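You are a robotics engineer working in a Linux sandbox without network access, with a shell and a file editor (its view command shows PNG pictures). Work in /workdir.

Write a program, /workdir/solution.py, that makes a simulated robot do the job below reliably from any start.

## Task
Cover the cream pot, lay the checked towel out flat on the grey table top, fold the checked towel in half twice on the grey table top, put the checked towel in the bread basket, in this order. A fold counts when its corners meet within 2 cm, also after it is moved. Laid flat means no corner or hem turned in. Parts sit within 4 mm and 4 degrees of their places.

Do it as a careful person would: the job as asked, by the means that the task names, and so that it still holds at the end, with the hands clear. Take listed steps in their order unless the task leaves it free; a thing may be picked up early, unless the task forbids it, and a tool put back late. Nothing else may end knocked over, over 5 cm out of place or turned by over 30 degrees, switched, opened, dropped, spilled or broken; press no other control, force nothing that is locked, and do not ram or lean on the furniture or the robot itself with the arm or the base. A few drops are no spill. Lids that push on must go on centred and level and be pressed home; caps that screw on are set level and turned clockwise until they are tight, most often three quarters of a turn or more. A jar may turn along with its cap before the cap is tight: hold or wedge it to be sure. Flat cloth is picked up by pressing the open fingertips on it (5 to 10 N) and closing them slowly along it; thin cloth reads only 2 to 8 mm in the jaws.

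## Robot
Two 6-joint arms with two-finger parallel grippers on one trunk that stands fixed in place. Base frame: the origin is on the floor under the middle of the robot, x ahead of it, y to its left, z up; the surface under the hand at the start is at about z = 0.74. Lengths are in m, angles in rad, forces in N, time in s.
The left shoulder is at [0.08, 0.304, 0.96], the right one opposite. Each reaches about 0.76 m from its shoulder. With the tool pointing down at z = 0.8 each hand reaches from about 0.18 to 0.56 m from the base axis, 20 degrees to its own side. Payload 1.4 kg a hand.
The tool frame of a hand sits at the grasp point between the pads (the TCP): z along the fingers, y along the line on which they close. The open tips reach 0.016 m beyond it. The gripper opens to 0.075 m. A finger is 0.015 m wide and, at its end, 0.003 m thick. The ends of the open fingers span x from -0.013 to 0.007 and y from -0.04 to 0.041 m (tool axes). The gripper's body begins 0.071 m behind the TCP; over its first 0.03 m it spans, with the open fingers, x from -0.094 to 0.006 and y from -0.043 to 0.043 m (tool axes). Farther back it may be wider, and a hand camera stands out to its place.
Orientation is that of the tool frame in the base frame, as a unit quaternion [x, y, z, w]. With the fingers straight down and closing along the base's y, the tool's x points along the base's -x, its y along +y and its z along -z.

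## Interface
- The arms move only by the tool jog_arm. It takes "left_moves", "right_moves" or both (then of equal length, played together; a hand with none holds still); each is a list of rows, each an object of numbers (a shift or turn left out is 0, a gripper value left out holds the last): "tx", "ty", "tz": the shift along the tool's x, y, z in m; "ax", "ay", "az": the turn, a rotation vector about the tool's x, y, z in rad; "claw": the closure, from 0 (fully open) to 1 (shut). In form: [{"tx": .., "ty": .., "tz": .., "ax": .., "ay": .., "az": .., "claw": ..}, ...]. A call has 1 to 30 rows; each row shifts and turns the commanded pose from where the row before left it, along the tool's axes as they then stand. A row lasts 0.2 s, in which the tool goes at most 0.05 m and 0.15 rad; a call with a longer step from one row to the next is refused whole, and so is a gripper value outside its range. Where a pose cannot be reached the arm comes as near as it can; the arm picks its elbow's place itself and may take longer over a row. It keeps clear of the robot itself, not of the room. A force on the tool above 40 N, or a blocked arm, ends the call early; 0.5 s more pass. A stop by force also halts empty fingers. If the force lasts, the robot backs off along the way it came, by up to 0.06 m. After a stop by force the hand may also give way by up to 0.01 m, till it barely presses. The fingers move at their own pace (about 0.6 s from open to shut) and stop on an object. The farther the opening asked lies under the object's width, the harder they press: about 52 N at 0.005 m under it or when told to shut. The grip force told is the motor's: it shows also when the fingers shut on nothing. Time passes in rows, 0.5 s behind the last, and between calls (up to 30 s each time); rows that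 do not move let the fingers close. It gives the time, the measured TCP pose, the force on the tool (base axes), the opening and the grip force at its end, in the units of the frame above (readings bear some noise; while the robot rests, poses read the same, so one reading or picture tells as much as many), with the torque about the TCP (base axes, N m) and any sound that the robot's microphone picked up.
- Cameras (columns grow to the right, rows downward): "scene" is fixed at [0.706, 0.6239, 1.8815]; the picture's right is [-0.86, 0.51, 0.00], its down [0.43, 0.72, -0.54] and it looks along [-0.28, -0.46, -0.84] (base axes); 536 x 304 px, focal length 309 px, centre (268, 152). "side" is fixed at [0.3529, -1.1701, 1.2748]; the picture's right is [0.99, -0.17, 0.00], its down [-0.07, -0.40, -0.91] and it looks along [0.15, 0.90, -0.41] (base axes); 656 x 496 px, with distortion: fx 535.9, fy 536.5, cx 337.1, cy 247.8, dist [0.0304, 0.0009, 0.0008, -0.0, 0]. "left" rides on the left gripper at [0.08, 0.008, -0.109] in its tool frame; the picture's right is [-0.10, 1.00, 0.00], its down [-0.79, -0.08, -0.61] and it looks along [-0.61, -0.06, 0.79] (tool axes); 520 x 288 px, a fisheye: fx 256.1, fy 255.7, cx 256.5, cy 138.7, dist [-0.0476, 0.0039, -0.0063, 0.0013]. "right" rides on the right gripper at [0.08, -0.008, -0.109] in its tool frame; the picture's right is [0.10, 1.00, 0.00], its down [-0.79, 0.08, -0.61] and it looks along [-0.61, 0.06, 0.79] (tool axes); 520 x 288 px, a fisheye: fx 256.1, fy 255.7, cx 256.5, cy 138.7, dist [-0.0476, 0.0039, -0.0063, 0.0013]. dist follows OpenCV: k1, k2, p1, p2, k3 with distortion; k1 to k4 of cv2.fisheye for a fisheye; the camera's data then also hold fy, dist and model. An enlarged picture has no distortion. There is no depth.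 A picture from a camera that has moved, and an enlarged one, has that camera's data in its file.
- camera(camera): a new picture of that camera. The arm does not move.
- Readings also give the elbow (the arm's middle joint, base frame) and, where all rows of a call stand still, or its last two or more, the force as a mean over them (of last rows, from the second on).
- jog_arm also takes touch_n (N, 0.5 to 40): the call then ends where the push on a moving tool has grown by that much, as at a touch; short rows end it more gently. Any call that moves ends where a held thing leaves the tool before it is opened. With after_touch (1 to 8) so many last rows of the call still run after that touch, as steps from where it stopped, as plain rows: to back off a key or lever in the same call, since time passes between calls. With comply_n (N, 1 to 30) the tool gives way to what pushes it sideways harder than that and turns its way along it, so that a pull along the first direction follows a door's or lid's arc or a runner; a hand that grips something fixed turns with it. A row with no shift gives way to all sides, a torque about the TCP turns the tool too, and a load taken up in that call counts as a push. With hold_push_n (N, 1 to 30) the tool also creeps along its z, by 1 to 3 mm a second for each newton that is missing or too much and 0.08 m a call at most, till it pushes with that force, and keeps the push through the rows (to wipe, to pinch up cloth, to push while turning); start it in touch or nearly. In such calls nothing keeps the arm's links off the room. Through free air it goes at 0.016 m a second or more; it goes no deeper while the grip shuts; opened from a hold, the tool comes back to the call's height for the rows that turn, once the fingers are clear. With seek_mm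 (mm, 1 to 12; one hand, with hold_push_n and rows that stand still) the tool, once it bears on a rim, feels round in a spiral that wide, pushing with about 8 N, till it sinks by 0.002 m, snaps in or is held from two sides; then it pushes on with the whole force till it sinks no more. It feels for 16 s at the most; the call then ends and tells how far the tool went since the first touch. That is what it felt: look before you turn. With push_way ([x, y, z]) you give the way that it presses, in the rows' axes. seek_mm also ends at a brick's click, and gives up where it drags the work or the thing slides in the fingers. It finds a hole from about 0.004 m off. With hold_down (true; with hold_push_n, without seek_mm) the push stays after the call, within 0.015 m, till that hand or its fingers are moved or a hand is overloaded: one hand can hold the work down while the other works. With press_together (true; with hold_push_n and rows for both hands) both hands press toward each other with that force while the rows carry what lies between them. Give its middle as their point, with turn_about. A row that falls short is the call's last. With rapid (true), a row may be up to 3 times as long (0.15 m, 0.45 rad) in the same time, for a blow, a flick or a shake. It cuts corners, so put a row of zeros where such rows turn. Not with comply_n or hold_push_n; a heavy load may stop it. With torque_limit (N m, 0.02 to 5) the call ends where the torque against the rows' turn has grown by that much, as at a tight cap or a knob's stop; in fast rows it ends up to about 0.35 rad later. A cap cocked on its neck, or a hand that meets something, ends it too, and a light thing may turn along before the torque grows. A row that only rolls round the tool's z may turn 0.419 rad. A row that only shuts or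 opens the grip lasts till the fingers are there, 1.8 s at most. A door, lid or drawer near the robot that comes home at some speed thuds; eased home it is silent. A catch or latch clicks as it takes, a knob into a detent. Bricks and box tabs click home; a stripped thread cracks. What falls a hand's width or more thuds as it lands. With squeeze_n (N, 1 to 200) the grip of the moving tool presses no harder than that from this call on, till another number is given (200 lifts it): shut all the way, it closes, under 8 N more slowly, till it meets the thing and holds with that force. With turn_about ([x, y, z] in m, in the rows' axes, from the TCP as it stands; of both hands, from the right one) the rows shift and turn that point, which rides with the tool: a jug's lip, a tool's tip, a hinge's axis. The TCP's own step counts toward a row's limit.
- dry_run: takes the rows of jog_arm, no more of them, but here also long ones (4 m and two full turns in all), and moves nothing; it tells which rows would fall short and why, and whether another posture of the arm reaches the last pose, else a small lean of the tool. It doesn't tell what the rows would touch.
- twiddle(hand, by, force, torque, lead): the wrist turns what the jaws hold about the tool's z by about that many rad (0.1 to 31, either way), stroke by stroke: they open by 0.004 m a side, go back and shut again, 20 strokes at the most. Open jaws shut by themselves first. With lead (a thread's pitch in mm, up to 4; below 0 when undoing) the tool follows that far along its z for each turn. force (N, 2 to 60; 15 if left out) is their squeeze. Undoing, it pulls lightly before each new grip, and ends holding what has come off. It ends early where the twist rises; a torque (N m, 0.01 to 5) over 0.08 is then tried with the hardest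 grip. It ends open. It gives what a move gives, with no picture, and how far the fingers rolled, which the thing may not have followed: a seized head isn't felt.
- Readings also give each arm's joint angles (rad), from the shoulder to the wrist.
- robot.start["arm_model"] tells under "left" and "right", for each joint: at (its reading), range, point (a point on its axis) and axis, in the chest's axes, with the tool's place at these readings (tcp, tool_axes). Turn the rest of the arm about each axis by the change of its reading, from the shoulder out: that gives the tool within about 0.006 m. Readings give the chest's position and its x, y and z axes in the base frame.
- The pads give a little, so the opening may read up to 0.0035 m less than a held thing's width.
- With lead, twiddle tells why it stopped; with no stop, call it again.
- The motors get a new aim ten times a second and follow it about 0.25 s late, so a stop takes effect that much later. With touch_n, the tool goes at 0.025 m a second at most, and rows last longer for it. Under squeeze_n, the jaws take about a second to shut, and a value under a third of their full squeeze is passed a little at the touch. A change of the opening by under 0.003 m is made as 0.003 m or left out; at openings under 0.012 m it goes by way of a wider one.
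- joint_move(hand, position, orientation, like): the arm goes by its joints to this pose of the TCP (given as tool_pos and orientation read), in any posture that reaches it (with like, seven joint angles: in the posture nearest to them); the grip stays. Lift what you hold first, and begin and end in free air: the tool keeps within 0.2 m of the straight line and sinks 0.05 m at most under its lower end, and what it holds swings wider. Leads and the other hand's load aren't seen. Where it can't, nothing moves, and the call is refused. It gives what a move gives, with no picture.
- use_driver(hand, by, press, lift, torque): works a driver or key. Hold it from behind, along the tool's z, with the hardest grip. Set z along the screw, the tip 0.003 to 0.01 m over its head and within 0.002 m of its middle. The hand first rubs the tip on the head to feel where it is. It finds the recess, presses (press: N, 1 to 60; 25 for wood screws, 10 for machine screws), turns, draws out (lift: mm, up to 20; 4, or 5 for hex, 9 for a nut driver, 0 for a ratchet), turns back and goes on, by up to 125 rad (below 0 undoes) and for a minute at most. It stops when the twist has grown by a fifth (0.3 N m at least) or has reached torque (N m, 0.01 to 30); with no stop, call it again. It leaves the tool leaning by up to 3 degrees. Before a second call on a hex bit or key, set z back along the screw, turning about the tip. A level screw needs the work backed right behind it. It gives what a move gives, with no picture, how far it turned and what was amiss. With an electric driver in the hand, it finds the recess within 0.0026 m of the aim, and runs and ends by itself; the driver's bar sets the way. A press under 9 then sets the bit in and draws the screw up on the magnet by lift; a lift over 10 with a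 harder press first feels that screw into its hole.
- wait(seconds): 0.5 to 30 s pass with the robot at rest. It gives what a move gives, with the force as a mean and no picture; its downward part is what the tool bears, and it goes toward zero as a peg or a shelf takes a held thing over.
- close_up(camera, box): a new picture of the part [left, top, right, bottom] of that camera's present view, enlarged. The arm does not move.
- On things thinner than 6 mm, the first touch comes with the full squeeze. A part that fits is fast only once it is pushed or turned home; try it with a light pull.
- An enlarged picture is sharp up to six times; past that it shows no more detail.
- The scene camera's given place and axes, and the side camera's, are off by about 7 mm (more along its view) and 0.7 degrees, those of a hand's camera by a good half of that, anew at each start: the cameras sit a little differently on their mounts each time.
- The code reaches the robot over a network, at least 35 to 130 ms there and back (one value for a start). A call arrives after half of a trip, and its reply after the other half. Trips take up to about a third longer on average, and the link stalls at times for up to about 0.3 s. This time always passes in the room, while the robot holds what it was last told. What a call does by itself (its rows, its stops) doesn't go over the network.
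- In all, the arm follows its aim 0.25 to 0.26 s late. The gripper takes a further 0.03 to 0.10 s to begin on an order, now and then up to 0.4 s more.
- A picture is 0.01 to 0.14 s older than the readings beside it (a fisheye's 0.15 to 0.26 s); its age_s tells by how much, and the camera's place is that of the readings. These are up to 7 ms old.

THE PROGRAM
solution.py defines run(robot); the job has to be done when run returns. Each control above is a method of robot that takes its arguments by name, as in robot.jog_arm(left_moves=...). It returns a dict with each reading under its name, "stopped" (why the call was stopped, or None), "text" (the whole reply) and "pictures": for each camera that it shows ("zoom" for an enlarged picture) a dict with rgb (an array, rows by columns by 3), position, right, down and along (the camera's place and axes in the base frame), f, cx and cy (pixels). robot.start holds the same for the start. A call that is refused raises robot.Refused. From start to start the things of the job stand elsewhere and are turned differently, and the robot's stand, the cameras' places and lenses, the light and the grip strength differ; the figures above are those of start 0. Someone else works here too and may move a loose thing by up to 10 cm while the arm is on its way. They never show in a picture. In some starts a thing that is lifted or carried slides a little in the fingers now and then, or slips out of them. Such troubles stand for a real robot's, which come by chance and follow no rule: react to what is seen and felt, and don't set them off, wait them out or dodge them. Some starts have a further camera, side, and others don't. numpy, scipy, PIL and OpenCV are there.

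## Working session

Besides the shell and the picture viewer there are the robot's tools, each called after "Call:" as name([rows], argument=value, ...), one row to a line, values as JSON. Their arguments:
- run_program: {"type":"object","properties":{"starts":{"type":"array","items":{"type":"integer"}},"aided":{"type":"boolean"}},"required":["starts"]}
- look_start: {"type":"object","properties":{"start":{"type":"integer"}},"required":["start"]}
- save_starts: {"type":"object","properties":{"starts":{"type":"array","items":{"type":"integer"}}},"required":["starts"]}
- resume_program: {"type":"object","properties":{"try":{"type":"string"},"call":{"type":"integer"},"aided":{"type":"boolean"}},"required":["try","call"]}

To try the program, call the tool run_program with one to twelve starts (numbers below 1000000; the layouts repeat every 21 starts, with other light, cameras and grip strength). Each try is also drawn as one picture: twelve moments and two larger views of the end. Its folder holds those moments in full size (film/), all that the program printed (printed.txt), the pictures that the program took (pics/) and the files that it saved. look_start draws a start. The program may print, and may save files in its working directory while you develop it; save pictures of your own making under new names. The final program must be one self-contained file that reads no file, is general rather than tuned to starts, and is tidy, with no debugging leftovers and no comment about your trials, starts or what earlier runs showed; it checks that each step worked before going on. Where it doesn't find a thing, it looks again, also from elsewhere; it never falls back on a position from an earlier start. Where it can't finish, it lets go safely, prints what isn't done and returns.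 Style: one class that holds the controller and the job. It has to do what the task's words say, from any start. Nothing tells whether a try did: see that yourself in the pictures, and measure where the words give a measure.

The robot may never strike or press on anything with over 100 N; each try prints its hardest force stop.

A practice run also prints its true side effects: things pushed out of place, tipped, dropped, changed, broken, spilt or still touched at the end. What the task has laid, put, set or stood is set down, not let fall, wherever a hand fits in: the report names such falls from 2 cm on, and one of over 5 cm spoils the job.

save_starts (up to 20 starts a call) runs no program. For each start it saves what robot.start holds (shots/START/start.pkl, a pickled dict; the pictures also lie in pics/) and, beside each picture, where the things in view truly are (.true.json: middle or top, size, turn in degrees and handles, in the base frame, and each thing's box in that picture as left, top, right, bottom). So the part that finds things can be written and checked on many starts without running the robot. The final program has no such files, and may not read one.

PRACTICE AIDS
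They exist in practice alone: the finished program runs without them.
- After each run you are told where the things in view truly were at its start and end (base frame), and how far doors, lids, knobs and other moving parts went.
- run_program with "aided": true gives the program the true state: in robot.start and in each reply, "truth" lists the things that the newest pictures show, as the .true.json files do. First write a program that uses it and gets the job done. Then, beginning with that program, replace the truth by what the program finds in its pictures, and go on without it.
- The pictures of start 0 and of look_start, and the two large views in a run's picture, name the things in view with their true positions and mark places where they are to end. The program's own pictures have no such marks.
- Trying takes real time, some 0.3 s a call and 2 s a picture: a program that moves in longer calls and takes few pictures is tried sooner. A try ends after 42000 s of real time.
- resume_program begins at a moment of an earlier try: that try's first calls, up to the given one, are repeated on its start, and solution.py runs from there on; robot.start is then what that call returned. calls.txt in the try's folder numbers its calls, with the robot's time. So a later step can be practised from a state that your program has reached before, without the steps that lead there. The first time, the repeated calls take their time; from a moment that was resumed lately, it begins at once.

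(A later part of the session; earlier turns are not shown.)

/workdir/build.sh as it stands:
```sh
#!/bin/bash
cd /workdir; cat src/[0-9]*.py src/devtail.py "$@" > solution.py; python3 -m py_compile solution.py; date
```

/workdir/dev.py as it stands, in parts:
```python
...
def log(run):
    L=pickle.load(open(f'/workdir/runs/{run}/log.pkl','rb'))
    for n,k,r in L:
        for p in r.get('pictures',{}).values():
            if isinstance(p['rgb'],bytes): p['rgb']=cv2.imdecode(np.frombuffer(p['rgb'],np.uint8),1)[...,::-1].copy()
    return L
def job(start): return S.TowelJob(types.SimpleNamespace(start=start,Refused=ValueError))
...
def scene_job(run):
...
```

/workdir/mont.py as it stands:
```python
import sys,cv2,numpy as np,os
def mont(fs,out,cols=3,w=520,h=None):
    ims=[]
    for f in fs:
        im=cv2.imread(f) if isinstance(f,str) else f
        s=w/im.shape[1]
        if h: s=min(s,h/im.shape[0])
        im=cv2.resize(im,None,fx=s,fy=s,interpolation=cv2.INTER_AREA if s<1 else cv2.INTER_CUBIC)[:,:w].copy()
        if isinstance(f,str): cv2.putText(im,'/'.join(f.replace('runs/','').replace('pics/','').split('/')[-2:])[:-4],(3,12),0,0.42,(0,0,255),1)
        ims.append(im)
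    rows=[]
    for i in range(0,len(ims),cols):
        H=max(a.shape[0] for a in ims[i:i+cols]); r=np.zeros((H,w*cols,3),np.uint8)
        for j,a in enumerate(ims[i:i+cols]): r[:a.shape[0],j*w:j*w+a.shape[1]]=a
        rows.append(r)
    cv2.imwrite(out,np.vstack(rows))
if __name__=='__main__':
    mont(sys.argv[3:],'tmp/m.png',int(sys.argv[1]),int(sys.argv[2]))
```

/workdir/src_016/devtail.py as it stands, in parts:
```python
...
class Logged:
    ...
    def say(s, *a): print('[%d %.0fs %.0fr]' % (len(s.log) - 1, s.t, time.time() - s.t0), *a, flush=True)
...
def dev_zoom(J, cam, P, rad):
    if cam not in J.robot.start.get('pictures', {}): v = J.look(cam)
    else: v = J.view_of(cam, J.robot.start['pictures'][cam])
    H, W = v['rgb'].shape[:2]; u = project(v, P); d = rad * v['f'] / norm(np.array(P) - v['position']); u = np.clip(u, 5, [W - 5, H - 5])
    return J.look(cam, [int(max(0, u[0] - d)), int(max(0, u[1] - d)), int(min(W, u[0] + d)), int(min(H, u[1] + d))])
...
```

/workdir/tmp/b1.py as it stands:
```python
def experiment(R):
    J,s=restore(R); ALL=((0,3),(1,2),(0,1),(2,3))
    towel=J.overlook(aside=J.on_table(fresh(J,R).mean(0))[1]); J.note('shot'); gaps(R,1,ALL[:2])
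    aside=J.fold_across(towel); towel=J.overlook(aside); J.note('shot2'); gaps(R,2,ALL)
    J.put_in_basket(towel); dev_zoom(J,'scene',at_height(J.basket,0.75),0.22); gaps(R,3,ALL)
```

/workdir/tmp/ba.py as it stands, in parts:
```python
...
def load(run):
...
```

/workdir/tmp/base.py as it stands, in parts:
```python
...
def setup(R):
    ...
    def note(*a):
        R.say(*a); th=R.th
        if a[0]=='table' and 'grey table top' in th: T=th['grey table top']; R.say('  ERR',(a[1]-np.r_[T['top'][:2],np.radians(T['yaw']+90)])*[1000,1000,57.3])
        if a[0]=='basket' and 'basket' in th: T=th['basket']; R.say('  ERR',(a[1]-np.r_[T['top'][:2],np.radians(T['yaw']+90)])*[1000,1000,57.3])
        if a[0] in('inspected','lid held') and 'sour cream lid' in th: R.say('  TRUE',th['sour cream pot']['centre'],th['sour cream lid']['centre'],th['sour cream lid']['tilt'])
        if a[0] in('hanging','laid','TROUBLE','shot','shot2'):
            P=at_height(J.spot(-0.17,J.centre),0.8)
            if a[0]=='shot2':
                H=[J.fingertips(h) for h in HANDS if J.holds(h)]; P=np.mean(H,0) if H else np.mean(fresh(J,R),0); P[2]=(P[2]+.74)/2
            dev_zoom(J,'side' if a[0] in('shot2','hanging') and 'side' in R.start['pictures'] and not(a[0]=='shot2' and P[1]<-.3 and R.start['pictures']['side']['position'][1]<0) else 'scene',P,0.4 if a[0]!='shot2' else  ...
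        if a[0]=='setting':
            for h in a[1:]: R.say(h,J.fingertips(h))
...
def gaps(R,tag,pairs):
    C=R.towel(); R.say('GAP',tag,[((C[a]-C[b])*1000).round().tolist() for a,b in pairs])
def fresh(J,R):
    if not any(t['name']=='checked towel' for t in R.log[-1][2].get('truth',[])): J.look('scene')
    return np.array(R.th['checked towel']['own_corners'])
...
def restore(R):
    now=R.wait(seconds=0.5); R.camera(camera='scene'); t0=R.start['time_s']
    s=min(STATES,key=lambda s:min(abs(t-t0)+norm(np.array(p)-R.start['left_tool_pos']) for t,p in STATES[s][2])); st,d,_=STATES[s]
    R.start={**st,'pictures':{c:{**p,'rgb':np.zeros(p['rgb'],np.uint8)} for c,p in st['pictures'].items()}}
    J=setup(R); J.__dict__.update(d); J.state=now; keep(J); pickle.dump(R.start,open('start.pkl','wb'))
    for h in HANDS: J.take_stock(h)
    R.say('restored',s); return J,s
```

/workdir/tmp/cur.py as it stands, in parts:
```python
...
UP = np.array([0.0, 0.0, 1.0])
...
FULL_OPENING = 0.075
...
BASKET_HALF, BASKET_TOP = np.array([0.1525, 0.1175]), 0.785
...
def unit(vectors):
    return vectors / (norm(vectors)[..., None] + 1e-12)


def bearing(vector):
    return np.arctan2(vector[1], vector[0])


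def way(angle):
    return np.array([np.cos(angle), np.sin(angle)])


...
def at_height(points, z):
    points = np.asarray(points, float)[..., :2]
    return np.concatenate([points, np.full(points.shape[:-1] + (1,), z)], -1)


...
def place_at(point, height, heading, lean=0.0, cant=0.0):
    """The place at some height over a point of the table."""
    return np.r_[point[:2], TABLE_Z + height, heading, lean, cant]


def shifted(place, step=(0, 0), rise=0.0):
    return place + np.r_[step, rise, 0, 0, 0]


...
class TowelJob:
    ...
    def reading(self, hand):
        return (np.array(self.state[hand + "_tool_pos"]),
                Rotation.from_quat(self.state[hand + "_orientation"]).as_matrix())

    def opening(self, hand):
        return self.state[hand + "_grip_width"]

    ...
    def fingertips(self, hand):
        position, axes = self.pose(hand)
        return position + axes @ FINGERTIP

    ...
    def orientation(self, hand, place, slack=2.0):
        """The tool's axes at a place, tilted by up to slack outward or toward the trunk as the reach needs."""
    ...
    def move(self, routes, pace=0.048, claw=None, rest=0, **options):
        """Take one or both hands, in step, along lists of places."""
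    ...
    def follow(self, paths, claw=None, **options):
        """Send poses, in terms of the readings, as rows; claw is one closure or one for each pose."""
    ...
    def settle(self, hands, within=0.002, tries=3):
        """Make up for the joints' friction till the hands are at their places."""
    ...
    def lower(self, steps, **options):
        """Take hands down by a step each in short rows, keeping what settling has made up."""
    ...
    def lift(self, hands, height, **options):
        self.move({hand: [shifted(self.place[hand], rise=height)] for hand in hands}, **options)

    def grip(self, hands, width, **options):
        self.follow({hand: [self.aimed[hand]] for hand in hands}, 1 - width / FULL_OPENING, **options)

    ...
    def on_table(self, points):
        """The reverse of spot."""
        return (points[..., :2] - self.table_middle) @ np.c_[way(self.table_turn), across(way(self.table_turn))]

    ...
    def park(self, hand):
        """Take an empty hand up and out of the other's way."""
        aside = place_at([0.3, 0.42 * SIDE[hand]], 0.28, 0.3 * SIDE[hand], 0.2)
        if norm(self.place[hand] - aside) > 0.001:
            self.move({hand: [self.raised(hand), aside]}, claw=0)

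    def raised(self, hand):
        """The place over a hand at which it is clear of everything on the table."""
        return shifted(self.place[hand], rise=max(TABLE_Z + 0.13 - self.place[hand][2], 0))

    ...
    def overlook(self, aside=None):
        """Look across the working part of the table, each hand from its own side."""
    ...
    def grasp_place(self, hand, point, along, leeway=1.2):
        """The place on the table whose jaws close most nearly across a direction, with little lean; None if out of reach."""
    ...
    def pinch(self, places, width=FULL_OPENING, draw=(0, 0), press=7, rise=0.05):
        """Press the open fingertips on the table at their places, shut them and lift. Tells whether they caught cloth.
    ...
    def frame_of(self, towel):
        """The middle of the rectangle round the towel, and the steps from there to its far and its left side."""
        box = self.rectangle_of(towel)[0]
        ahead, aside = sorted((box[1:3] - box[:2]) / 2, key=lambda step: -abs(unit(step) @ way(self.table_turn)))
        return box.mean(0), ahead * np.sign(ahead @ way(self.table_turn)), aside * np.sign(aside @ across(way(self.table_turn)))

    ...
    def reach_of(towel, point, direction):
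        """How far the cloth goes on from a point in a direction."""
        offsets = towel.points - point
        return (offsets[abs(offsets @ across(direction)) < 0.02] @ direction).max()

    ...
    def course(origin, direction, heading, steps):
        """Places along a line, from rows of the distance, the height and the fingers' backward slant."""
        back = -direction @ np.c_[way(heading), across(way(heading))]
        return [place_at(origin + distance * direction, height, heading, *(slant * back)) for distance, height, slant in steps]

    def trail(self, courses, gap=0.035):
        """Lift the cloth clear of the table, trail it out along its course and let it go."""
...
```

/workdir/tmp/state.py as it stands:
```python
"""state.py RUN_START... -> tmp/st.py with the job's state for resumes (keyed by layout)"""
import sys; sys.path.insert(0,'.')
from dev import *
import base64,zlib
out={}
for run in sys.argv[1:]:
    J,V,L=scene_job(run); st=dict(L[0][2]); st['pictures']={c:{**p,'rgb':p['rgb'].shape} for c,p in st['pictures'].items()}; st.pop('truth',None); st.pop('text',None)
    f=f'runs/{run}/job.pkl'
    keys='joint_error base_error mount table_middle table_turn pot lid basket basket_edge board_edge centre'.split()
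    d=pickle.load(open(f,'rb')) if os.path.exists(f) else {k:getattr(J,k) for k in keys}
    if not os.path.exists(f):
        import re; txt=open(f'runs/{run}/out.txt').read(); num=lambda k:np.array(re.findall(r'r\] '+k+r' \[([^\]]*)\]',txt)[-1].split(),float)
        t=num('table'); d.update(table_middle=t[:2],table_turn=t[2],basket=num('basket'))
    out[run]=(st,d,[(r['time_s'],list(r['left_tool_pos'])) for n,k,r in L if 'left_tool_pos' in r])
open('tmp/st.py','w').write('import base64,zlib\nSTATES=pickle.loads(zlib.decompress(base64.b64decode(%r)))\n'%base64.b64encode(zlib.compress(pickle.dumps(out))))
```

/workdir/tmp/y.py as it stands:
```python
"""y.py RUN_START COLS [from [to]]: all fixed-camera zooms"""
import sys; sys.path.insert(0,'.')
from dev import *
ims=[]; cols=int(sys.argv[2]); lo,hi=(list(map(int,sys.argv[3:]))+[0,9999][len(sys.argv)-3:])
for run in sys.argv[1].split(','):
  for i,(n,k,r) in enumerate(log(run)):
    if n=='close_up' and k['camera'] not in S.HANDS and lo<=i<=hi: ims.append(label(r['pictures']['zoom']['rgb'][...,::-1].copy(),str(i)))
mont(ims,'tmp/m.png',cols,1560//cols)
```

```bash
cd /workdir; sed -E 's/np.float64//g' runs/018_start7/out.txt | cut -c1-200; python3 tmp/y.py 018_start7 4
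```

```text
[2 230s 2r] restored 015_start7
[8 234s 15r] shot
[9 234s 17r]  towel [[0.456, -0.231, 0.742], [0.447, 0.239, 0.741], [0.451, 0.238, 0.743], [0.454, -0.233, 0.746]] 0.51 0.755
[9 234s 17r]  towel [[0.456, -0.231, 0.742], [0.447, 0.239, 0.741], [0.451, 0.238, 0.743], [0.454, -0.233, 0.746]] 0.51 0.755
[9 234s 17r] GAP 1 [[2.0, 2.0, -4.0], [-4.0, 1.0, -2.0]]
[15 248s 84r] pinched {'left': 0.0038}
[15 248s 84r] shot2 ridge
[16 248s 85r]  towel [[0.454, -0.196, 0.742], [0.445, 0.202, 0.741], [0.449, 0.201, 0.743], [0.453, -0.198, 0.746]] 0.43 0.784
[17 250s 104r] shot2 lifted
[18 250s 105r]  towel [[0.466, -0.007, 0.79], [0.461, 0.015, 0.791], [0.454, 0.04, 0.794], [0.469, -0.013, 0.793]] 0.05 1.024
[19 254s 141r] shot2 hangs
[20 254s 143r]  towel [[0.481, 0.431, 0.796], [0.479, 0.443, 0.799], [0.474, 0.473, 0.805], [0.487, 0.423, 0.8]] 0.05 1.032
[21 261s 204r] shot2 down
[22 261s 206r]  towel [[0.477, 0.263, 0.742], [0.478, 0.261, 0.744], [0.481, 0.26, 0.746], [0.48, 0.262, 0.741]] 0.24 0.804
[23 262s 215r] setting left
[23 262s 215r] left [0.387 0.074 0.764]
[31 270s 249r] shot2
[32 270s 251r]  towel [[0.477, 0.263, 0.742], [0.478, 0.261, 0.744], [0.481, 0.26, 0.746], [0.48, 0.262, 0.741]] 0.26 0.756
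[32 270s 251r]  towel [[0.477, 0.263, 0.742], [0.478, 0.261, 0.744], [0.481, 0.26, 0.746], [0.48, 0.262, 0.741]] 0.26 0.756
[32 270s 251r] GAP 2 [[-3.0, 1.0, 1.0], [-3.0, 1.0, -2.0], [-1.0, 2.0, -2.0], [1.0, -2.0, 5.0]]
[39 285s 315r] pinched {'right': 0.0096}
[39 285s 315r] shot2 ridge
[40 285s 316r]  towel [[0.477, 0.264, 0.742], [0.478, 0.263, 0.744], [0.481, 0.258, 0.745], [0.48, 0.264, 0.741]] 0.23 0.787
[41 287s 328r] shot2 lifted
[42 287s 329r]  towel [[0.429, -0.001, 0.775], [0.43, 0.004, 0.779], [0.456, 0.012, 0.804], [0.429, -0.006, 0.775]] 0.07 1.018
[43 293s 357r] shot2 hangs
[44 293s 358r]  towel [[0.517, -0.336, 0.741], [0.679, -0.377, 0.747], [0.58, -0.532, 0.811], [0.584, -0.491, 0.785]] 0.15 1.029
[45 298s 389r] shot2 down
[46 298s 390r]  towel [[0.545, -0.323, 0.741], [0.621, -0.403, 0.741], [0.56, -0.556, 0.746], [0.577, -0.512, 0.746]] 0.27 0.813
[47 299s 396r] setting right
[47 299s 396r] right [ 0.359 -0.514  0.769]
[51 305s 413r]  towel [[0.546, -0.323, 0.741], [0.619, -0.404, 0.741], [0.558, -0.557, 0.746], [0.575, -0.513, 0.746]] 0.28 0.812
[51 305s 413r] GAP 3 [[-29.0, 190.0, -5.0], [61.0, 153.0, -5.0], [-73.0, 81.0, 0.0], [-17.0, -44.0, 0.0]]
[51 305s 413r] end
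```

View /workdir/tmp/m.png

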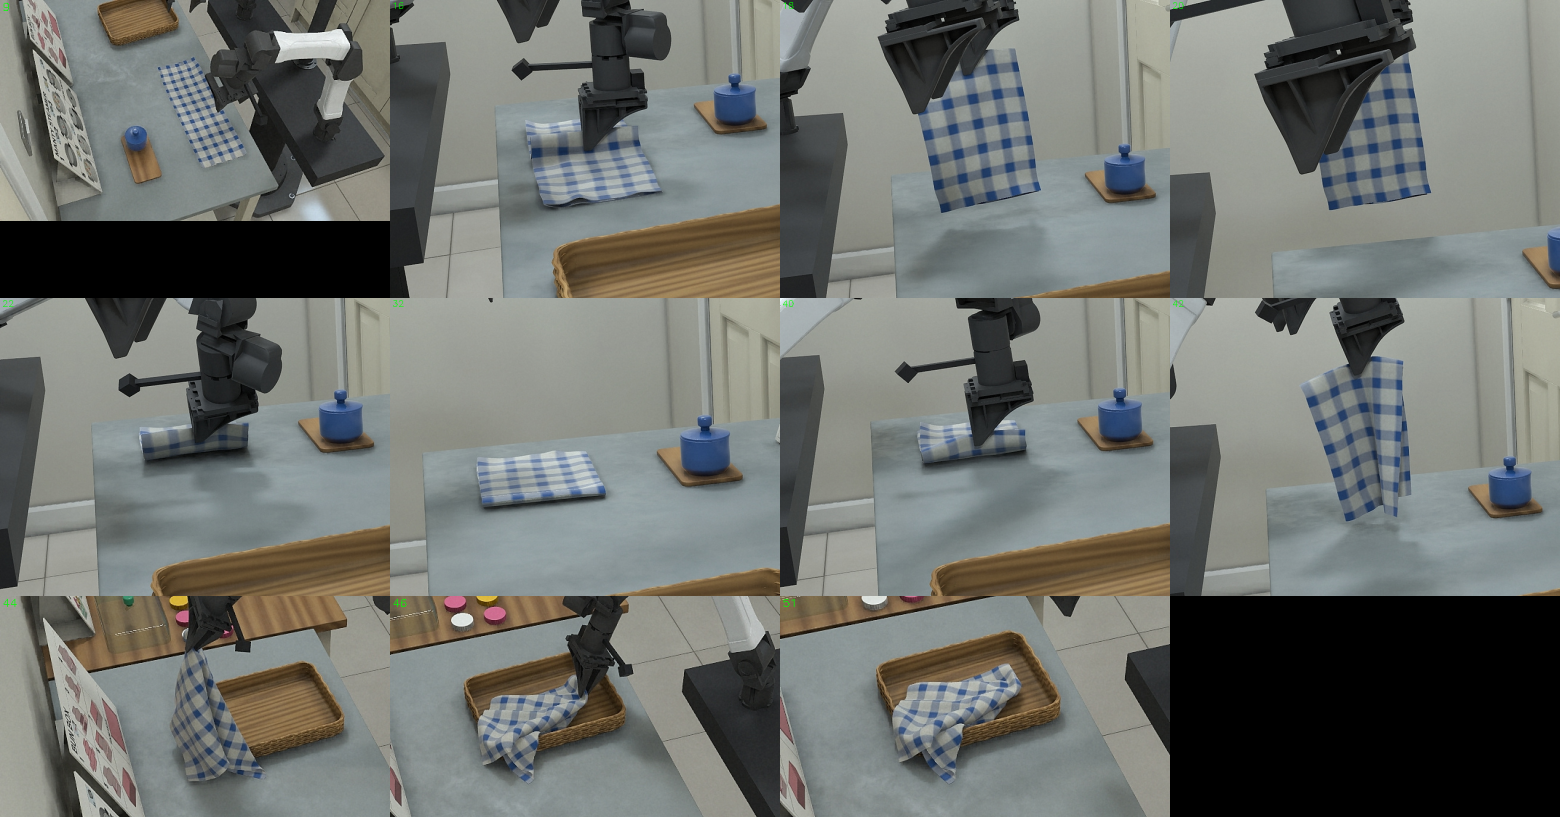

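```bash
cd /workdir; python3 - <<'E'
import sys; sys.path.insert(0,'.')
from dev import *
L=log('018_start7')
for i,(n,k,r) in enumerate(L):
    if 33<=i<=47 and n=='jog_arm': print(i,len(k.get('right_moves',[])),np.array(r['right_tool_pos']),r['right_grip_width'],r['right_force'],[q for q in k if 'moves' not in q],r['stopped'])
ims=[cv2.resize(L[i][2]['pictures']['zoom']['rgb'][...,::-1][a:b,c:d],None,fx=2,fy=2,interpolation=cv2.INTER_CUBIC) for i,a,b,c,d in ((22,120,380,50,400),(40,120,380,50,400),(42,60,400,180,530))]
mont(ims,'tmp/m.png',3,520)
E
```

```text
33 0 [ 0.3839 -0.0716  1.0521] 0.0747 [-1.5, 0.0, -1.2] [] None
34 14 [0.4046 0.0391 0.7867] 0.0598 [0.3, 0.3, 1.0] [] None
35 2 [0.4001 0.035  0.7754] 0.0598 [-2.7, -3.0, 0.6] [] None
36 2 [0.401  0.0357 0.7758] 0.0598 [-3.5, -4.1, -0.7] [] None
37 3 [0.4009 0.0363 0.7603] 0.0599 [1.9, 1.5, 8.3] [] None
38 7 [0.4028 0.0647 0.7614] 0.0101 [-2.4, -4.0, 6.7] ['hold_push_n', 'push_way'] None
39 4 [0.3984 0.0623 0.7862] 0.0096 [-1.1, -1.8, -0.2] [] None
41 7 [0.3964 0.0581 1.0088] 0.0096 [2.6, 2.0, 0.3] [] None
43 25 [ 0.6239 -0.4847  1.0107] 0.0094 [-3.6, 1.6, -2.9] [] None
45 23 [ 0.3647 -0.5055  0.7798] 0.0095 [1.9, -0.9, -0.9] [] None
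47 2 [ 0.3618 -0.5085  0.7796] 0.0095 [0.4, 0.2, -0.7] [] None
```

View /workdir/tmp/m.png

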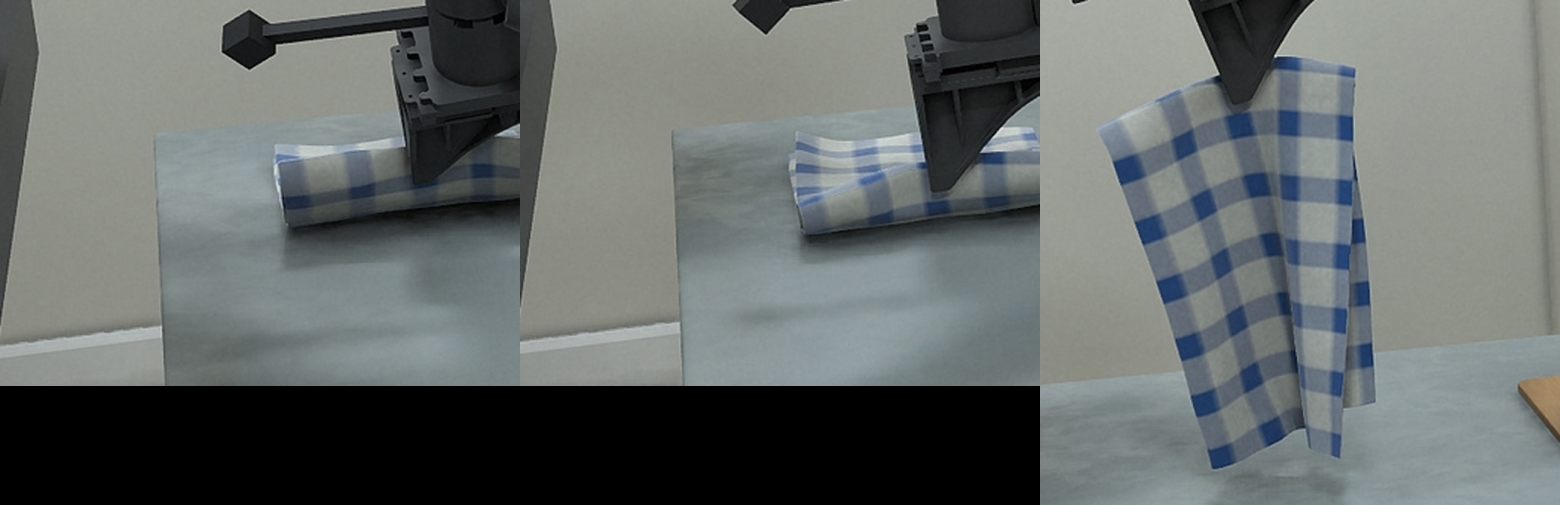

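```bash
cd /workdir && cat > tmp/b2.py <<'E'
def grab(J,R,towel,V):
    middle, ahead, aside = J.frame_of(towel); inward = unit(aside); crease = middle - inward * J.reach_of(towel, middle, -inward)
    R.say('crease',crease,inward)
    if V['kind']=='scoop':
        c,w=V.get('cant',.9),V.get('w',.04)
        if V.get('pin'):
            p=place_at(crease+0.15*inward,0,bearing(ahead),0,-0.3)
            J.move({'left':[J.raised('left'),shifted(p,rise=.1),shifted(p,rise=.025)]},claw=1); J.lower({'left':np.r_[0,0,-0.03]})
        else: J.park('left')
        start=place_at(crease+(w/2*np.cos(c)-0.012)*inward,w/2*np.sin(c),bearing(ahead),0,c)
        start[4]=next(l for l in np.arange(0,1,.05) if J.orientation('right',np.r_[start[:2],start[2]-.02,start[3],l,c],0) is not None)
        J.move({'right':[J.raised('right'),shifted(start,rise=.1),shifted(start,rise=.02)]},claw=1-w/FULL_OPENING); J.settle(['right'],.0025,2)
        J.lower({'right':np.r_[0,0,-0.028]}); dev_zoom(J,'scene',at_height(crease,.76),.15)
        pos,ax=J.aimed['right']; d=V.get('d',.055)
        J.follow({'right':[(pos+np.r_[inward*d*q,0],ax) for q in np.r_[np.linspace(0,1,7),1]]},hold_push_n=3,push_way=(-UP@ax).tolist())
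        J.place['right'][:2]+=d*inward; R.say('slid',J.fingertips('right'),J.state['right_force']); dev_zoom(J,'scene',at_height(crease,.76),.15); R.towel()
        J.grip(['right'],0); R.say('shut',J.opening('right'))
        if V.get('pin'): J.lift(['left'],.05); J.park('left')
        J.move({'right':[place_at(J.place['right'],.07,start[3],start[4],c),place_at(J.place['right']+np.r_[.04*inward,0,0,0,0],.15,start[3])]},pace=.025)
    else:
        J.park('left'); place=J.grasp_place('right',crease+V['at']*inward,ahead,.15); place[5]=V.get('cant',0)
        J.pinch({'right':place},V.get('w',.075),draw=V.get('draw',0)*inward,press=V.get('press',7))
    J.note('shot2','ridge',J.opening('right'))
def experiment(R):
    J,s=restore(R); ALL=((0,3),(1,2),(0,1),(2,3)); R.say(V)
    towel=J.overlook(aside=J.on_table(fresh(J,R).mean(0))[1]-0.05); grab(J,R,towel,V)
    along = way(J.basket[2])
    steps = ((-0.04, 0.26, 0), (-0.04, 0.227, 0), (0.03, 0.215, 0.1), (0.1, 0.17, 0.3), (0.145, 0.105, 0.4), (0.17, 0.07, 0.4), (0.235, 0.03, 0.4))
    steps=np.array(steps)-np.outer([1,1,1,.8,.3,0,0],[0,V.get('short',0),0])
    J.trail({"right": J.course(J.basket[:2] + BASKET_HALF[0] * along, -along, J.basket[2] - np.pi / 2, steps)}, 0.03); J.park('right')
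    dev_zoom(J,'scene',at_height(J.basket,0.75),0.22); gaps(R,3,ALL)
E
cat > v.sh <<'E'
#!/bin/bash
# v.sh EXP "dict": build with a variant
cd /workdir; echo "V=$2" > tmp/var.py; ./build.sh tmp/st.py tmp/base.py tmp/var.py $1
E
chmod +x v.sh; python3 - <<'E'
s=open('tmp/state.py').read()
s=s.replace("    J,V,L=scene_job(run); st=dict(L[0][2]);","    L=log(run); res=os.path.exists(f'runs/{run}/start.pkl')\n    if not os.path.exists(f'runs/{run}/job.pkl'): J,V,L=scene_job(run)\n    st=dict(pickle.load(open(f'runs/{run}/start.pkl','rb')) if res else L[0][2]);")
open('tmp/state.py','w').write(s)
E
ls runs/018_start7; grep -n "270\.[0-9] s" runs/018_start7/calls.txt; OMP_NUM_THREADS=1 python3 tmp/state.py 016_start43 015_start7 018_start7; ./v.sh tmp/b2.py "dict(kind='scoop')"
```

```text
calls.txt
film
film.png
job.pkl
log.pkl
out.txt
pics
printed.txt
solution.py
start.pkl
176:176 270.0 s jog_arm
177:177 270.1 s close_up
178:178 270.1 s close_up
179:179 270.8 s close_up
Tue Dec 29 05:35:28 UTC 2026
```

Call:
resume_program(try="018_start7", call=179, aided=true)

```text
start 7: the program ran to its end; ended at 313 s after 30 calls; force stops 0; side effects: none; picture: runs/019_start7/film.png
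truly, at the start (base frame, m): sour cream lid middle [0.681, 0.192, 0.767], turned -133.0 degrees; checked towel middle [0.442, 0.176, 0.763], its own corners [[0.347, 0.139, 0.741], [0.395, 0.268, 0.741], [0.433, 0.195, 0.793], [0.418, 0.067, 0.768]], 21% lying open; grey table top top [0.585, -0.225, 0.74], turned -90.0 degrees; basket top [0.45, -0.525, 0.745], turned -87.0 degrees; sour cream pot middle [0.635, 0.08, 0.775], turned -90.0 degrees
truly, at the end (base frame, m): sour cream lid middle [0.636, 0.081, 0.814], turned -144.0 degrees; checked towel middle [0.463, -0.508, 0.752], its own corners [[0.561, -0.601, 0.747], [0.558, -0.602, 0.748], [0.549, -0.61, 0.75], [0.559, -0.595, 0.746]], 24% lying open; grey table top top [0.585, -0.225, 0.74], turned -90.0 degrees; basket top [0.45, -0.525, 0.745], turned -87.0 degrees; bread basket middle [0.45, -0.525, 0.762], turned -87.0 degrees
```

```bash
cd /workdir; sed -E 's/np.float64//g' runs/019_start7/out.txt | cut -c1-200; python3 tmp/y.py 019_start7 4
```

```text
[2 272s 3r] restored 016_start43
[2 272s 3r] {'kind': 'scoop'}
[8 276s 15r] crease [0.393 0.008] [0.117 0.993]
[15 290s 41r] slid [0.406 0.054 0.757] [-1.7, -3.4, 2.7]
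[16 290s 42r]  towel [[0.477, 0.263, 0.742], [0.478, 0.261, 0.744], [0.481, 0.26, 0.746], [0.48, 0.262, 0.741]] 0.26 0.756
[17 291s 50r] shut 0.004
[18 293s 70r] shot2 ridge 0.0039
[19 293s 72r]  towel [[0.477, 0.23, 0.742], [0.478, 0.228, 0.744], [0.482, 0.227, 0.746], [0.48, 0.229, 0.741]] 0.15 0.894
[20 295s 79r] shot2 lifted
[21 295s 81r]  towel [[0.476, 0.058, 0.783], [0.485, 0.068, 0.788], [0.499, 0.091, 0.797], [0.427, 0.038, 0.783]] 0.07 1.018
[22 301s 110r] shot2 hangs
[23 301s 112r]  towel [[0.609, -0.611, 0.78], [0.609, -0.613, 0.785], [0.611, -0.63, 0.797], [0.603, -0.586, 0.787]] 0.07 1.018
[24 306s 151r] shot2 down
[25 306s 153r]  towel [[0.565, -0.602, 0.747], [0.562, -0.603, 0.748], [0.553, -0.611, 0.75], [0.563, -0.597, 0.746]] 0.23 0.79
[26 307s 160r] setting right
[26 307s 160r] right [ 0.363 -0.495  0.771]
[30 313s 176r]  towel [[0.561, -0.601, 0.747], [0.558, -0.602, 0.748], [0.549, -0.61, 0.75], [0.559, -0.595, 0.746]] 0.24 0.78
[30 313s 176r] GAP 3 [[2.0, -6.0, 1.0], [9.0, 8.0, -2.0], [3.0, 1.0, -1.0], [-10.0, -15.0, 4.0]]
[30 313s 176r] end
```

View /workdir/tmp/m.png

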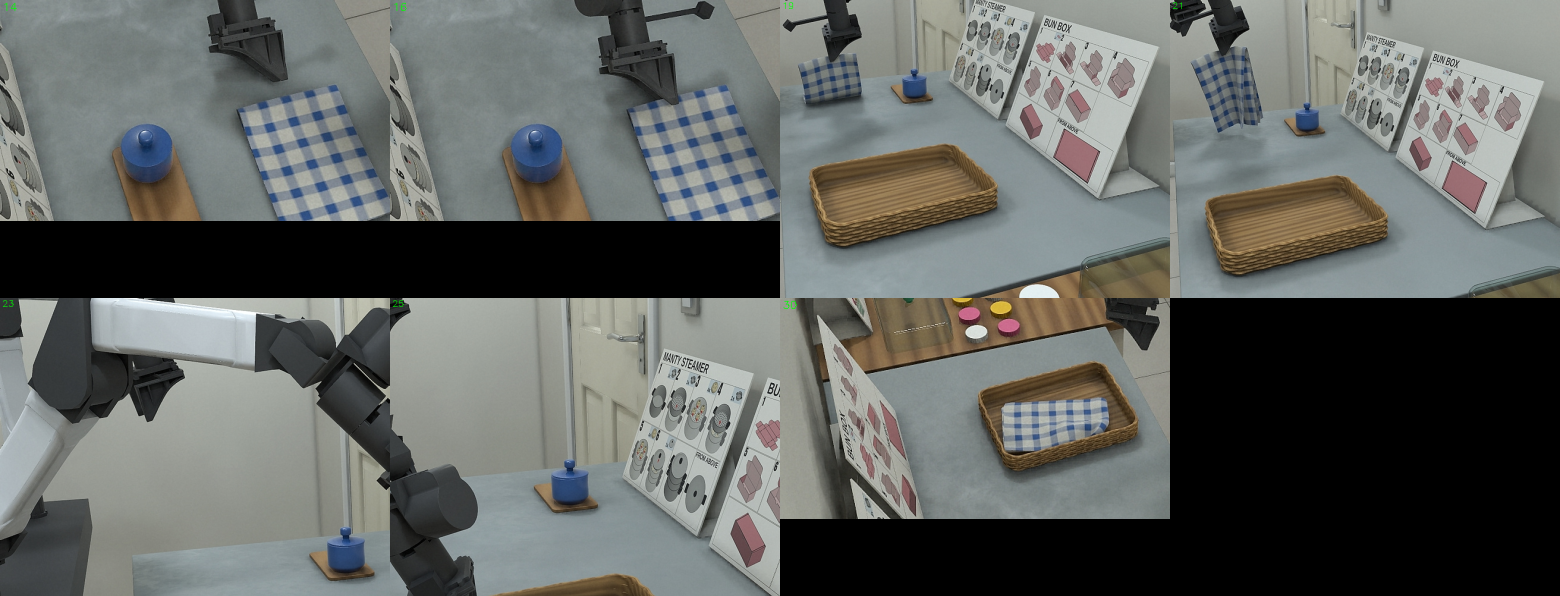

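```bash
cd /workdir && sed -i "s/abs(t-t0)+norm(np.array(p)-R.start\['left_tool_pos'\])/abs(t-t0)+1000*norm(np.array(p)-now['left_tool_pos'])/" tmp/base.py && sed -i "s/R.start\['pictures'\]\['side'\]\['position'\]\[1\]<0) else/P[1]*R.start['pictures']['side']['position'][1]>0) else/" tmp/base.py && ./v.sh tmp/b2.py "dict(kind='scoop')"
```

```text
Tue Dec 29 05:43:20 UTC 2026
```

Call:
resume_program(try="018_start7", call=179, aided=true)

```text
start 7: the program ran to its end; ended at 310 s after 28 calls; force stops 0; side effects: none; picture: runs/020_start7/film.png
truly, at the start (base frame, m): sour cream lid middle [0.681, 0.192, 0.767], turned -133.0 degrees; checked towel middle [0.442, 0.176, 0.763], its own corners [[0.347, 0.139, 0.741], [0.395, 0.268, 0.741], [0.433, 0.195, 0.793], [0.418, 0.067, 0.768]], 21% lying open; grey table top top [0.585, -0.225, 0.74], turned -90.0 degrees; basket top [0.45, -0.525, 0.745], turned -87.0 degrees; sour cream pot middle [0.635, 0.08, 0.775], turned -90.0 degrees
truly, at the end (base frame, m): sour cream lid middle [0.636, 0.081, 0.814], turned -144.0 degrees; checked towel middle [0.44, -0.501, 0.749], its own corners [[0.555, -0.573, 0.748], [0.557, -0.573, 0.749], [0.554, -0.579, 0.751], [0.556, -0.574, 0.746]], 26% lying open; grey table top top [0.585, -0.225, 0.74], turned -90.0 degrees; basket top [0.45, -0.525, 0.745], turned -87.0 degrees; bread basket middle [0.45, -0.525, 0.762], turned -87.0 degrees
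```

```bash
cd /workdir && ./v.sh tmp/b2.py "dict(kind='scoop',d=.07,short=.012)"
```

```text
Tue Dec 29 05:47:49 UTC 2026
```

Call:
resume_program(try="018_start7", call=179, aided=true)

```text
start 7: the program ran to its end; ended at 288 s after 14 calls; force stops 1, the hardest at 40 N; side effects: br towel is still touched; picture: runs/021_start7/film.png
truly, at the start (base frame, m): sour cream lid middle [0.681, 0.192, 0.767], turned -133.0 degrees; checked towel middle [0.442, 0.176, 0.763], its own corners [[0.347, 0.139, 0.741], [0.395, 0.268, 0.741], [0.433, 0.195, 0.793], [0.418, 0.067, 0.768]], 21% lying open; grey table top top [0.585, -0.225, 0.74], turned -90.0 degrees; basket top [0.45, -0.525, 0.745], turned -87.0 degrees; sour cream pot middle [0.635, 0.08, 0.775], turned -90.0 degrees
truly, at the end (base frame, m): sour cream lid middle [0.636, 0.081, 0.814], turned -144.0 degrees; checked towel middle [0.398, 0.151, 0.744], its own corners [[0.477, 0.263, 0.742], [0.478, 0.261, 0.744], [0.481, 0.26, 0.746], [0.48, 0.262, 0.741]], 26% lying open; grey table top top [0.585, -0.225, 0.74], turned -90.0 degrees; basket top [0.45, -0.525, 0.745], turned -87.0 degrees; sour cream pot middle [0.635, 0.08, 0.775], turned -90.0 degrees; serving board middle [0.635, 0.13, 0.744], turned -90.0 degrees; steamer leaflet middle [0.864, 0.01, 0.883], turned -90.0 degrees
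 readings are from after the stop); the commanded pose is now the measured one)
```

```bash
cd /workdir; for r in 020 021; do sed -E 's/np.float64//g' runs/${r}_start7/out.txt | grep -vE "shot2 (l|h|d)|setting" | cut -c1-200; done; python3 tmp/y.py 020_start7,021_start7 5 15
```

```text
[2 272s 3r] restored 018_start7
[2 272s 3r] {'kind': 'scoop'}
[8 276s 15r] crease [0.391 0.032] [0.026 1.   ]
[14 288s 42r] slid [0.399 0.078 0.76 ] [-1.1, -1.3, 1.8]
[15 288s 43r]  towel [[0.477, 0.263, 0.742], [0.478, 0.261, 0.744], [0.481, 0.26, 0.746], [0.48, 0.262, 0.741]] 0.25 0.771
[16 289s 54r] shut 0.0035
[17 292s 79r] shot2 ridge 0.0034
[18 292s 80r]  towel [[0.475, 0.24, 0.742], [0.476, 0.238, 0.744], [0.479, 0.237, 0.745], [0.478, 0.239, 0.741]] 0.14 0.912
[20 293s 93r]  towel [[0.47, 0.114, 0.804], [0.473, 0.122, 0.809], [0.494, 0.152, 0.821], [0.469, 0.111, 0.799]] 0.08 1.034
[22 299s 148r]  towel [[0.611, -0.517, 0.817], [0.616, -0.526, 0.822], [0.619, -0.548, 0.831], [0.596, -0.51, 0.81]] 0.08 1.046
[24 304s 195r]  towel [[0.555, -0.573, 0.748], [0.556, -0.573, 0.749], [0.554, -0.58, 0.751], [0.555, -0.574, 0.746]] 0.23 0.809
[24 304s 195r] right [ 0.363 -0.515  0.771]
[28 310s 221r]  towel [[0.555, -0.573, 0.748], [0.557, -0.573, 0.749], [0.554, -0.579, 0.751], [0.556, -0.574, 0.746]] 0.26 0.763
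[28 310s 221r] GAP 3 [[-1.0, 1.0, 2.0], [3.0, 6.0, -2.0], [-2.0, 0.0, -1.0], [-2.0, -5.0, 5.0]]
[28 310s 221r] end
[2 272s 3r] restored 018_start7
[2 272s 3r] {'kind': 'scoop', 'd': 0.07, 'short': 0.012}
[8 276s 15r] crease [0.391 0.032] [0.026 1.   ]
[14 288s 38r] !! stopped: stopped in row 7 (right hand): the force on the tool passed its limit at 40 N (the readings are from after the stop); the commanded pose is now the me
Traceback (most recent call last):
  File "solution.py", line 1268, in run
    try: experiment(R)
         ~~~~~~~~~~^^^
  File "solution.py", line 1332, in experiment
    towel=J.overlook(aside=J.on_table(fresh(J,R).mean(0))[1]-0.05); grab(J,R,towel,V)
                                                                    ~~~~^^^^^^^^^^^^^
  File "solution.py", line 1321, in grab
    J.follow({'right':[(pos+np.r_[inward*d*q,0],ax) for q in np.r_[np.linspace(0,1,7),1]]},hold_push_n=3,push_way=(-UP@ax).tolist())
    ~~~~~~~~^^^^^^^^^^^^^^^^^^^^^^^^^^^^^^^^^^^^^^^^^^^^^^^^^^^^^^^^^^^^^^^^^^^^^^^^^^^^^^^^^^^^^^^^^^^^^^^^^^^^^^^^^^^^^^^^^^^^^^^^
  File "solution.py", line 302, in follow
    raise RuntimeError(f"a move fell short ({self.state['stopped'] or 'out of reach'})")
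RuntimeError: a move fell short (stopped in row 7 (right hand): the force on the tool passed its limit at 40 N (the readings are from after the stop); the commanded pose is now the measured one)
[14 288s 38r] end
```

View /workdir/tmp/m.png

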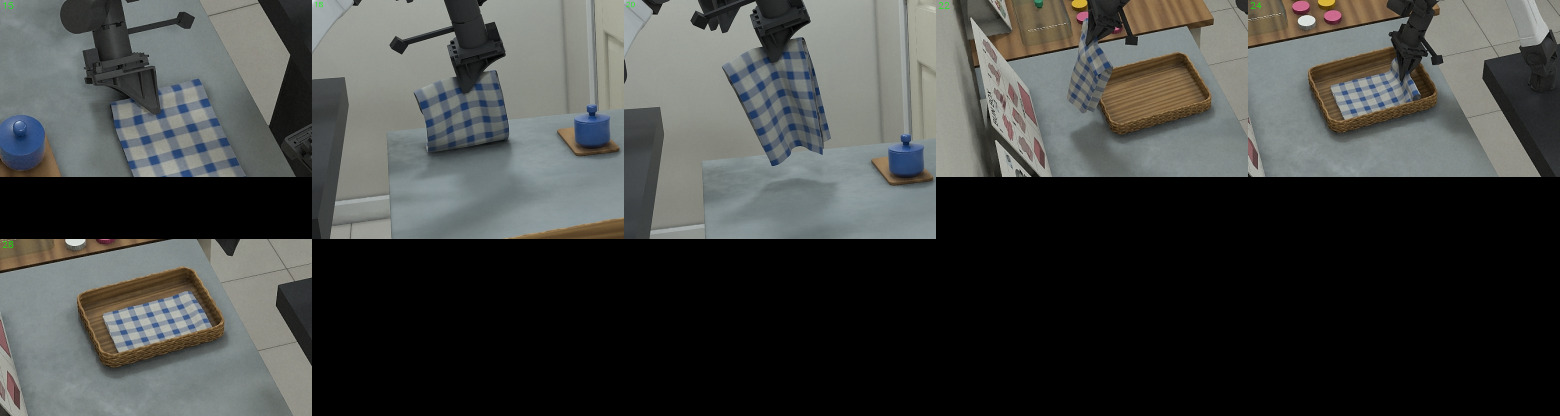

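```bash
cd /workdir && python3 - <<'E'
import sys; sys.path.insert(0,'.')
from dev import *
for run in ('019','020','021'):
  L=log(run+'_start7')
  for i,(n,k,r) in enumerate(L):
    if 10<=i<=17 and n=='jog_arm' and 'right_moves' in k: print(run,i,r['time_s'],len(k.get('right_moves',[])),np.array(r['right_tool_pos']),r['right_force'],np.array(r['right_joint angles']),[q for q in k if 'moves' not in q])
print(L[14][2]['text'][:900])
E
```

```text
019 10 284.2 17 [ 0.4038 -0.0002  0.792 ] [-0.1, 0.6, 1.0] [ 0.414  0.787  0.     1.869 -0.058  0.803  0.717] []
019 11 285.2 2 [ 0.3983 -0.0053  0.781 ] [0.0, -0.4, 0.9] [ 0.405  0.81   0.     1.883 -0.063  0.791  0.717] []
019 12 286.1 2 [ 0.398  -0.0053  0.7805] [1.4, -0.3, 0.8] [ 0.407  0.81   0.     1.888 -0.075  0.792  0.717] []
019 13 287.3 3 [ 0.3972 -0.0046  0.7634] [-3.3, -3.9, 5.0] [ 0.401  0.871  0.     1.887 -0.145  0.766  0.719] []
019 15 289.5 8 [0.4115 0.0404 0.7643] [-1.7, -3.4, 2.7] [ 0.487  0.93   0.     1.754 -0.154  0.833  0.84 ] ['hold_push_n', 'push_way']
019 17 290.8 1 [0.4048 0.0464 0.7581] [-1.6, -0.8, 0.6] [ 0.506  0.948  0.     1.754 -0.169  0.834  0.848] []
020 10 283.5 16 [0.4087 0.0302 0.7871] [-0.7, 0.2, 0.5] [0.48  0.852 0.    1.728 0.047 0.86  0.784] []
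020 11 284.5 2 [0.4069 0.0279 0.7815] [1.2, -0.1, 0.3] [0.476 0.862 0.    1.737 0.037 0.857 0.782] []
020 12 285.6 3 [0.4042 0.028  0.7638] [-2.1, -3.1, 5.3] [ 0.471  0.92   0.     1.735 -0.021  0.824  0.787] []
020 14 287.8 8 [0.4138 0.0724 0.7649] [-1.1, -1.3, 1.8] [ 0.553  0.979  0.     1.599 -0.01   0.894  0.895] ['hold_push_n', 'push_way']
020 16 289.0 1 [0.407  0.0773 0.7586] [-0.7, -1.2, 1.3] [ 0.569  0.995  0.     1.595 -0.017  0.892  0.897] []
020 17 291.6 10 [0.397  0.1226 0.8862] [-1.4, -2.2, -1.6] [0.833 0.942 0.    0.841 1.025 1.569 0.927] []
021 10 283.5 16 [0.4089 0.0303 0.787 ] [-0.7, 0.3, 0.5] [0.48  0.852 0.    1.726 0.049 0.86  0.784] []
021 11 284.5 2 [0.4068 0.0279 0.7806] [1.2, -0.2, 0.3] [0.476 0.864 0.    1.733 0.038 0.857 0.782] []
021 12 285.6 3 [0.4046 0.028  0.7637] [-2.1, -3.3, 5.7] [ 0.471  0.922  0.     1.733 -0.023  0.822  0.785] []
021 14 287.5 8 [0.4167 0.0568 0.7646] [-0.3, 1.6, 0.0] [ 0.52   0.965  0.     1.63  -0.012  0.873  0.876] ['hold_push_n', 'push_way']
time_s: 287.5
left_tool_pos: [0.3034, 0.4159, 1.0376]
left_orientation: [-0.145, 0.983, 0.004, 0.112]
left_force: [-0.3, -0.5, -0.6]
left_ft_torque: [0.0, 0.02, -0.03]
left_grip_width: 0.0747
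left_grip_force: 0.0
left_joint angles: [-0.456, -0.021, 0.0, 1.6, 1.346, 1.511, -0.157]
left_elbow: [0.073, 0.3059, 1.2241]
right_tool_pos: [0.4167, 0.0568, 0.7646]
right_orientation: [0.068, 0.906, 0.418, -0.013]
right_force: [-0.3, 1.6, 0.0]
right_ft_torque: [0.02, -0.07, -0.04]
right_grip_width: 0.0396
right_grip_force: 0.1
right_joint angles: [0.52, 0.965, 0.0, 1.63, -0.012, 0.873, 0.876]
right_elbow: [0.2661, -0.1821, 1.1099]
right joints allow a turn about the tool's z of: [1.047, -2.967]
chest position: [-0.0001, -0.0, 0.96]
chest axes: [[1.0, 0.0001, 0.0], [-0.0001, 1.0, 0.0], [0.0, 0.0, 1.0]]
stops so far: 1, the hardest at 40 N
stopped in row 7 (right hand): the force on the tool passed i
```

```bash
cd /workdir && python3 - <<'E'
s=open('tmp/b2.py').read()
s=s.replace("J.lower({'right':np.r_[0,0,-0.028]}); dev_zoom(J,'scene',at_height(crease,.76),.15)","J.lower({'right':np.r_[0,0,-V.get('down',.028)]}); R.say('down',J.fingertips('right'),J.place['right'],J.state['right_force'])")
a=s.index("        pos,ax=J.aimed"); b=s.index("        J.place['right'][:2]+=")
s=s[:a]+"""        d=V.get('d',.055)
        for part in range(3):
            pos,ax=J.aimed['right']
            J.follow({'right':[(pos+np.r_[inward*d*q/3,0],ax) for q in np.linspace(0,1,5)[1:]]},**(dict(hold_push_n=V['push'],push_way=(-UP@ax).tolist()) if V['push'] else {}))
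            R.say('part',J.fingertips('right'),J.aimed['right'][0]-J.reading('right')[0],J.state['right_force'])
"""+s[b:]
s=s.replace("    along = way(J.basket[2])","    if V.get('stop'): return\n    along = way(J.basket[2])")
open('tmp/b2.py','w').write(s)
E
./v.sh tmp/b2.py "dict(kind='scoop',cant=1.1,d=.055,push=0,down=.025,stop=1)"
```

```text
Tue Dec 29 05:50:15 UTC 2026
```

Call:
resume_program(try="018_start7", call=179, aided=true)

```text
start 7: the program ran to its end; ended at 294 s after 19 calls; force stops 0; side effects: br towel is still touched; picture: runs/022_start7/film.png
truly, at the start (base frame, m): sour cream lid middle [0.681, 0.192, 0.767], turned -133.0 degrees; checked towel middle [0.442, 0.176, 0.763], its own corners [[0.347, 0.139, 0.741], [0.395, 0.268, 0.741], [0.433, 0.195, 0.793], [0.418, 0.067, 0.768]], 21% lying open; grey table top top [0.585, -0.225, 0.74], turned -90.0 degrees; basket top [0.45, -0.525, 0.745], turned -87.0 degrees; sour cream pot middle [0.635, 0.08, 0.775], turned -90.0 degrees
truly, at the end (base frame, m): sour cream lid middle [0.636, 0.081, 0.814], turned -144.0 degrees; checked towel middle [0.387, 0.159, 0.8], its own corners [[0.467, 0.24, 0.742], [0.468, 0.238, 0.744], [0.471, 0.238, 0.745], [0.47, 0.239, 0.741]], 14% lying open; grey table top top [0.585, -0.225, 0.74], turned -90.0 degrees; basket top [0.45, -0.525, 0.745], turned -87.0 degrees; sour cream pot middle [0.635, 0.08, 0.775], turned -90.0 degrees; serving board middle [0.635, 0.13, 0.744], turned -90.0 degrees
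```

```bash
cd /workdir && ./v.sh tmp/b2.py "dict(kind='scoop',cant=1.1,d=.06,push=2,down=.028,short=.02)"
```

```text
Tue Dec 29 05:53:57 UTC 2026
```

Call:
resume_program(try="018_start7", call=179, aided=true)

```text
start 7: the program ran to its end; ended at 314 s after 31 calls; force stops 0; side effects: none; picture: runs/023_start7/film.png
truly, at the start (base frame, m): sour cream lid middle [0.681, 0.192, 0.767], turned -133.0 degrees; checked towel middle [0.442, 0.176, 0.763], its own corners [[0.347, 0.139, 0.741], [0.395, 0.268, 0.741], [0.433, 0.195, 0.793], [0.418, 0.067, 0.768]], 21% lying open; grey table top top [0.585, -0.225, 0.74], turned -90.0 degrees; basket top [0.45, -0.525, 0.745], turned -87.0 degrees; sour cream pot middle [0.635, 0.08, 0.775], turned -90.0 degrees
truly, at the end (base frame, m): sour cream lid middle [0.636, 0.081, 0.814], turned -144.0 degrees; checked towel middle [0.429, -0.496, 0.751], its own corners [[0.542, -0.574, 0.746], [0.543, -0.57, 0.748], [0.54, -0.575, 0.751], [0.543, -0.566, 0.746]], 24% lying open; grey table top top [0.585, -0.225, 0.74], turned -90.0 degrees; basket top [0.45, -0.525, 0.745], turned -87.0 degrees; bread basket middle [0.45, -0.525, 0.762], turned -87.0 degrees
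```

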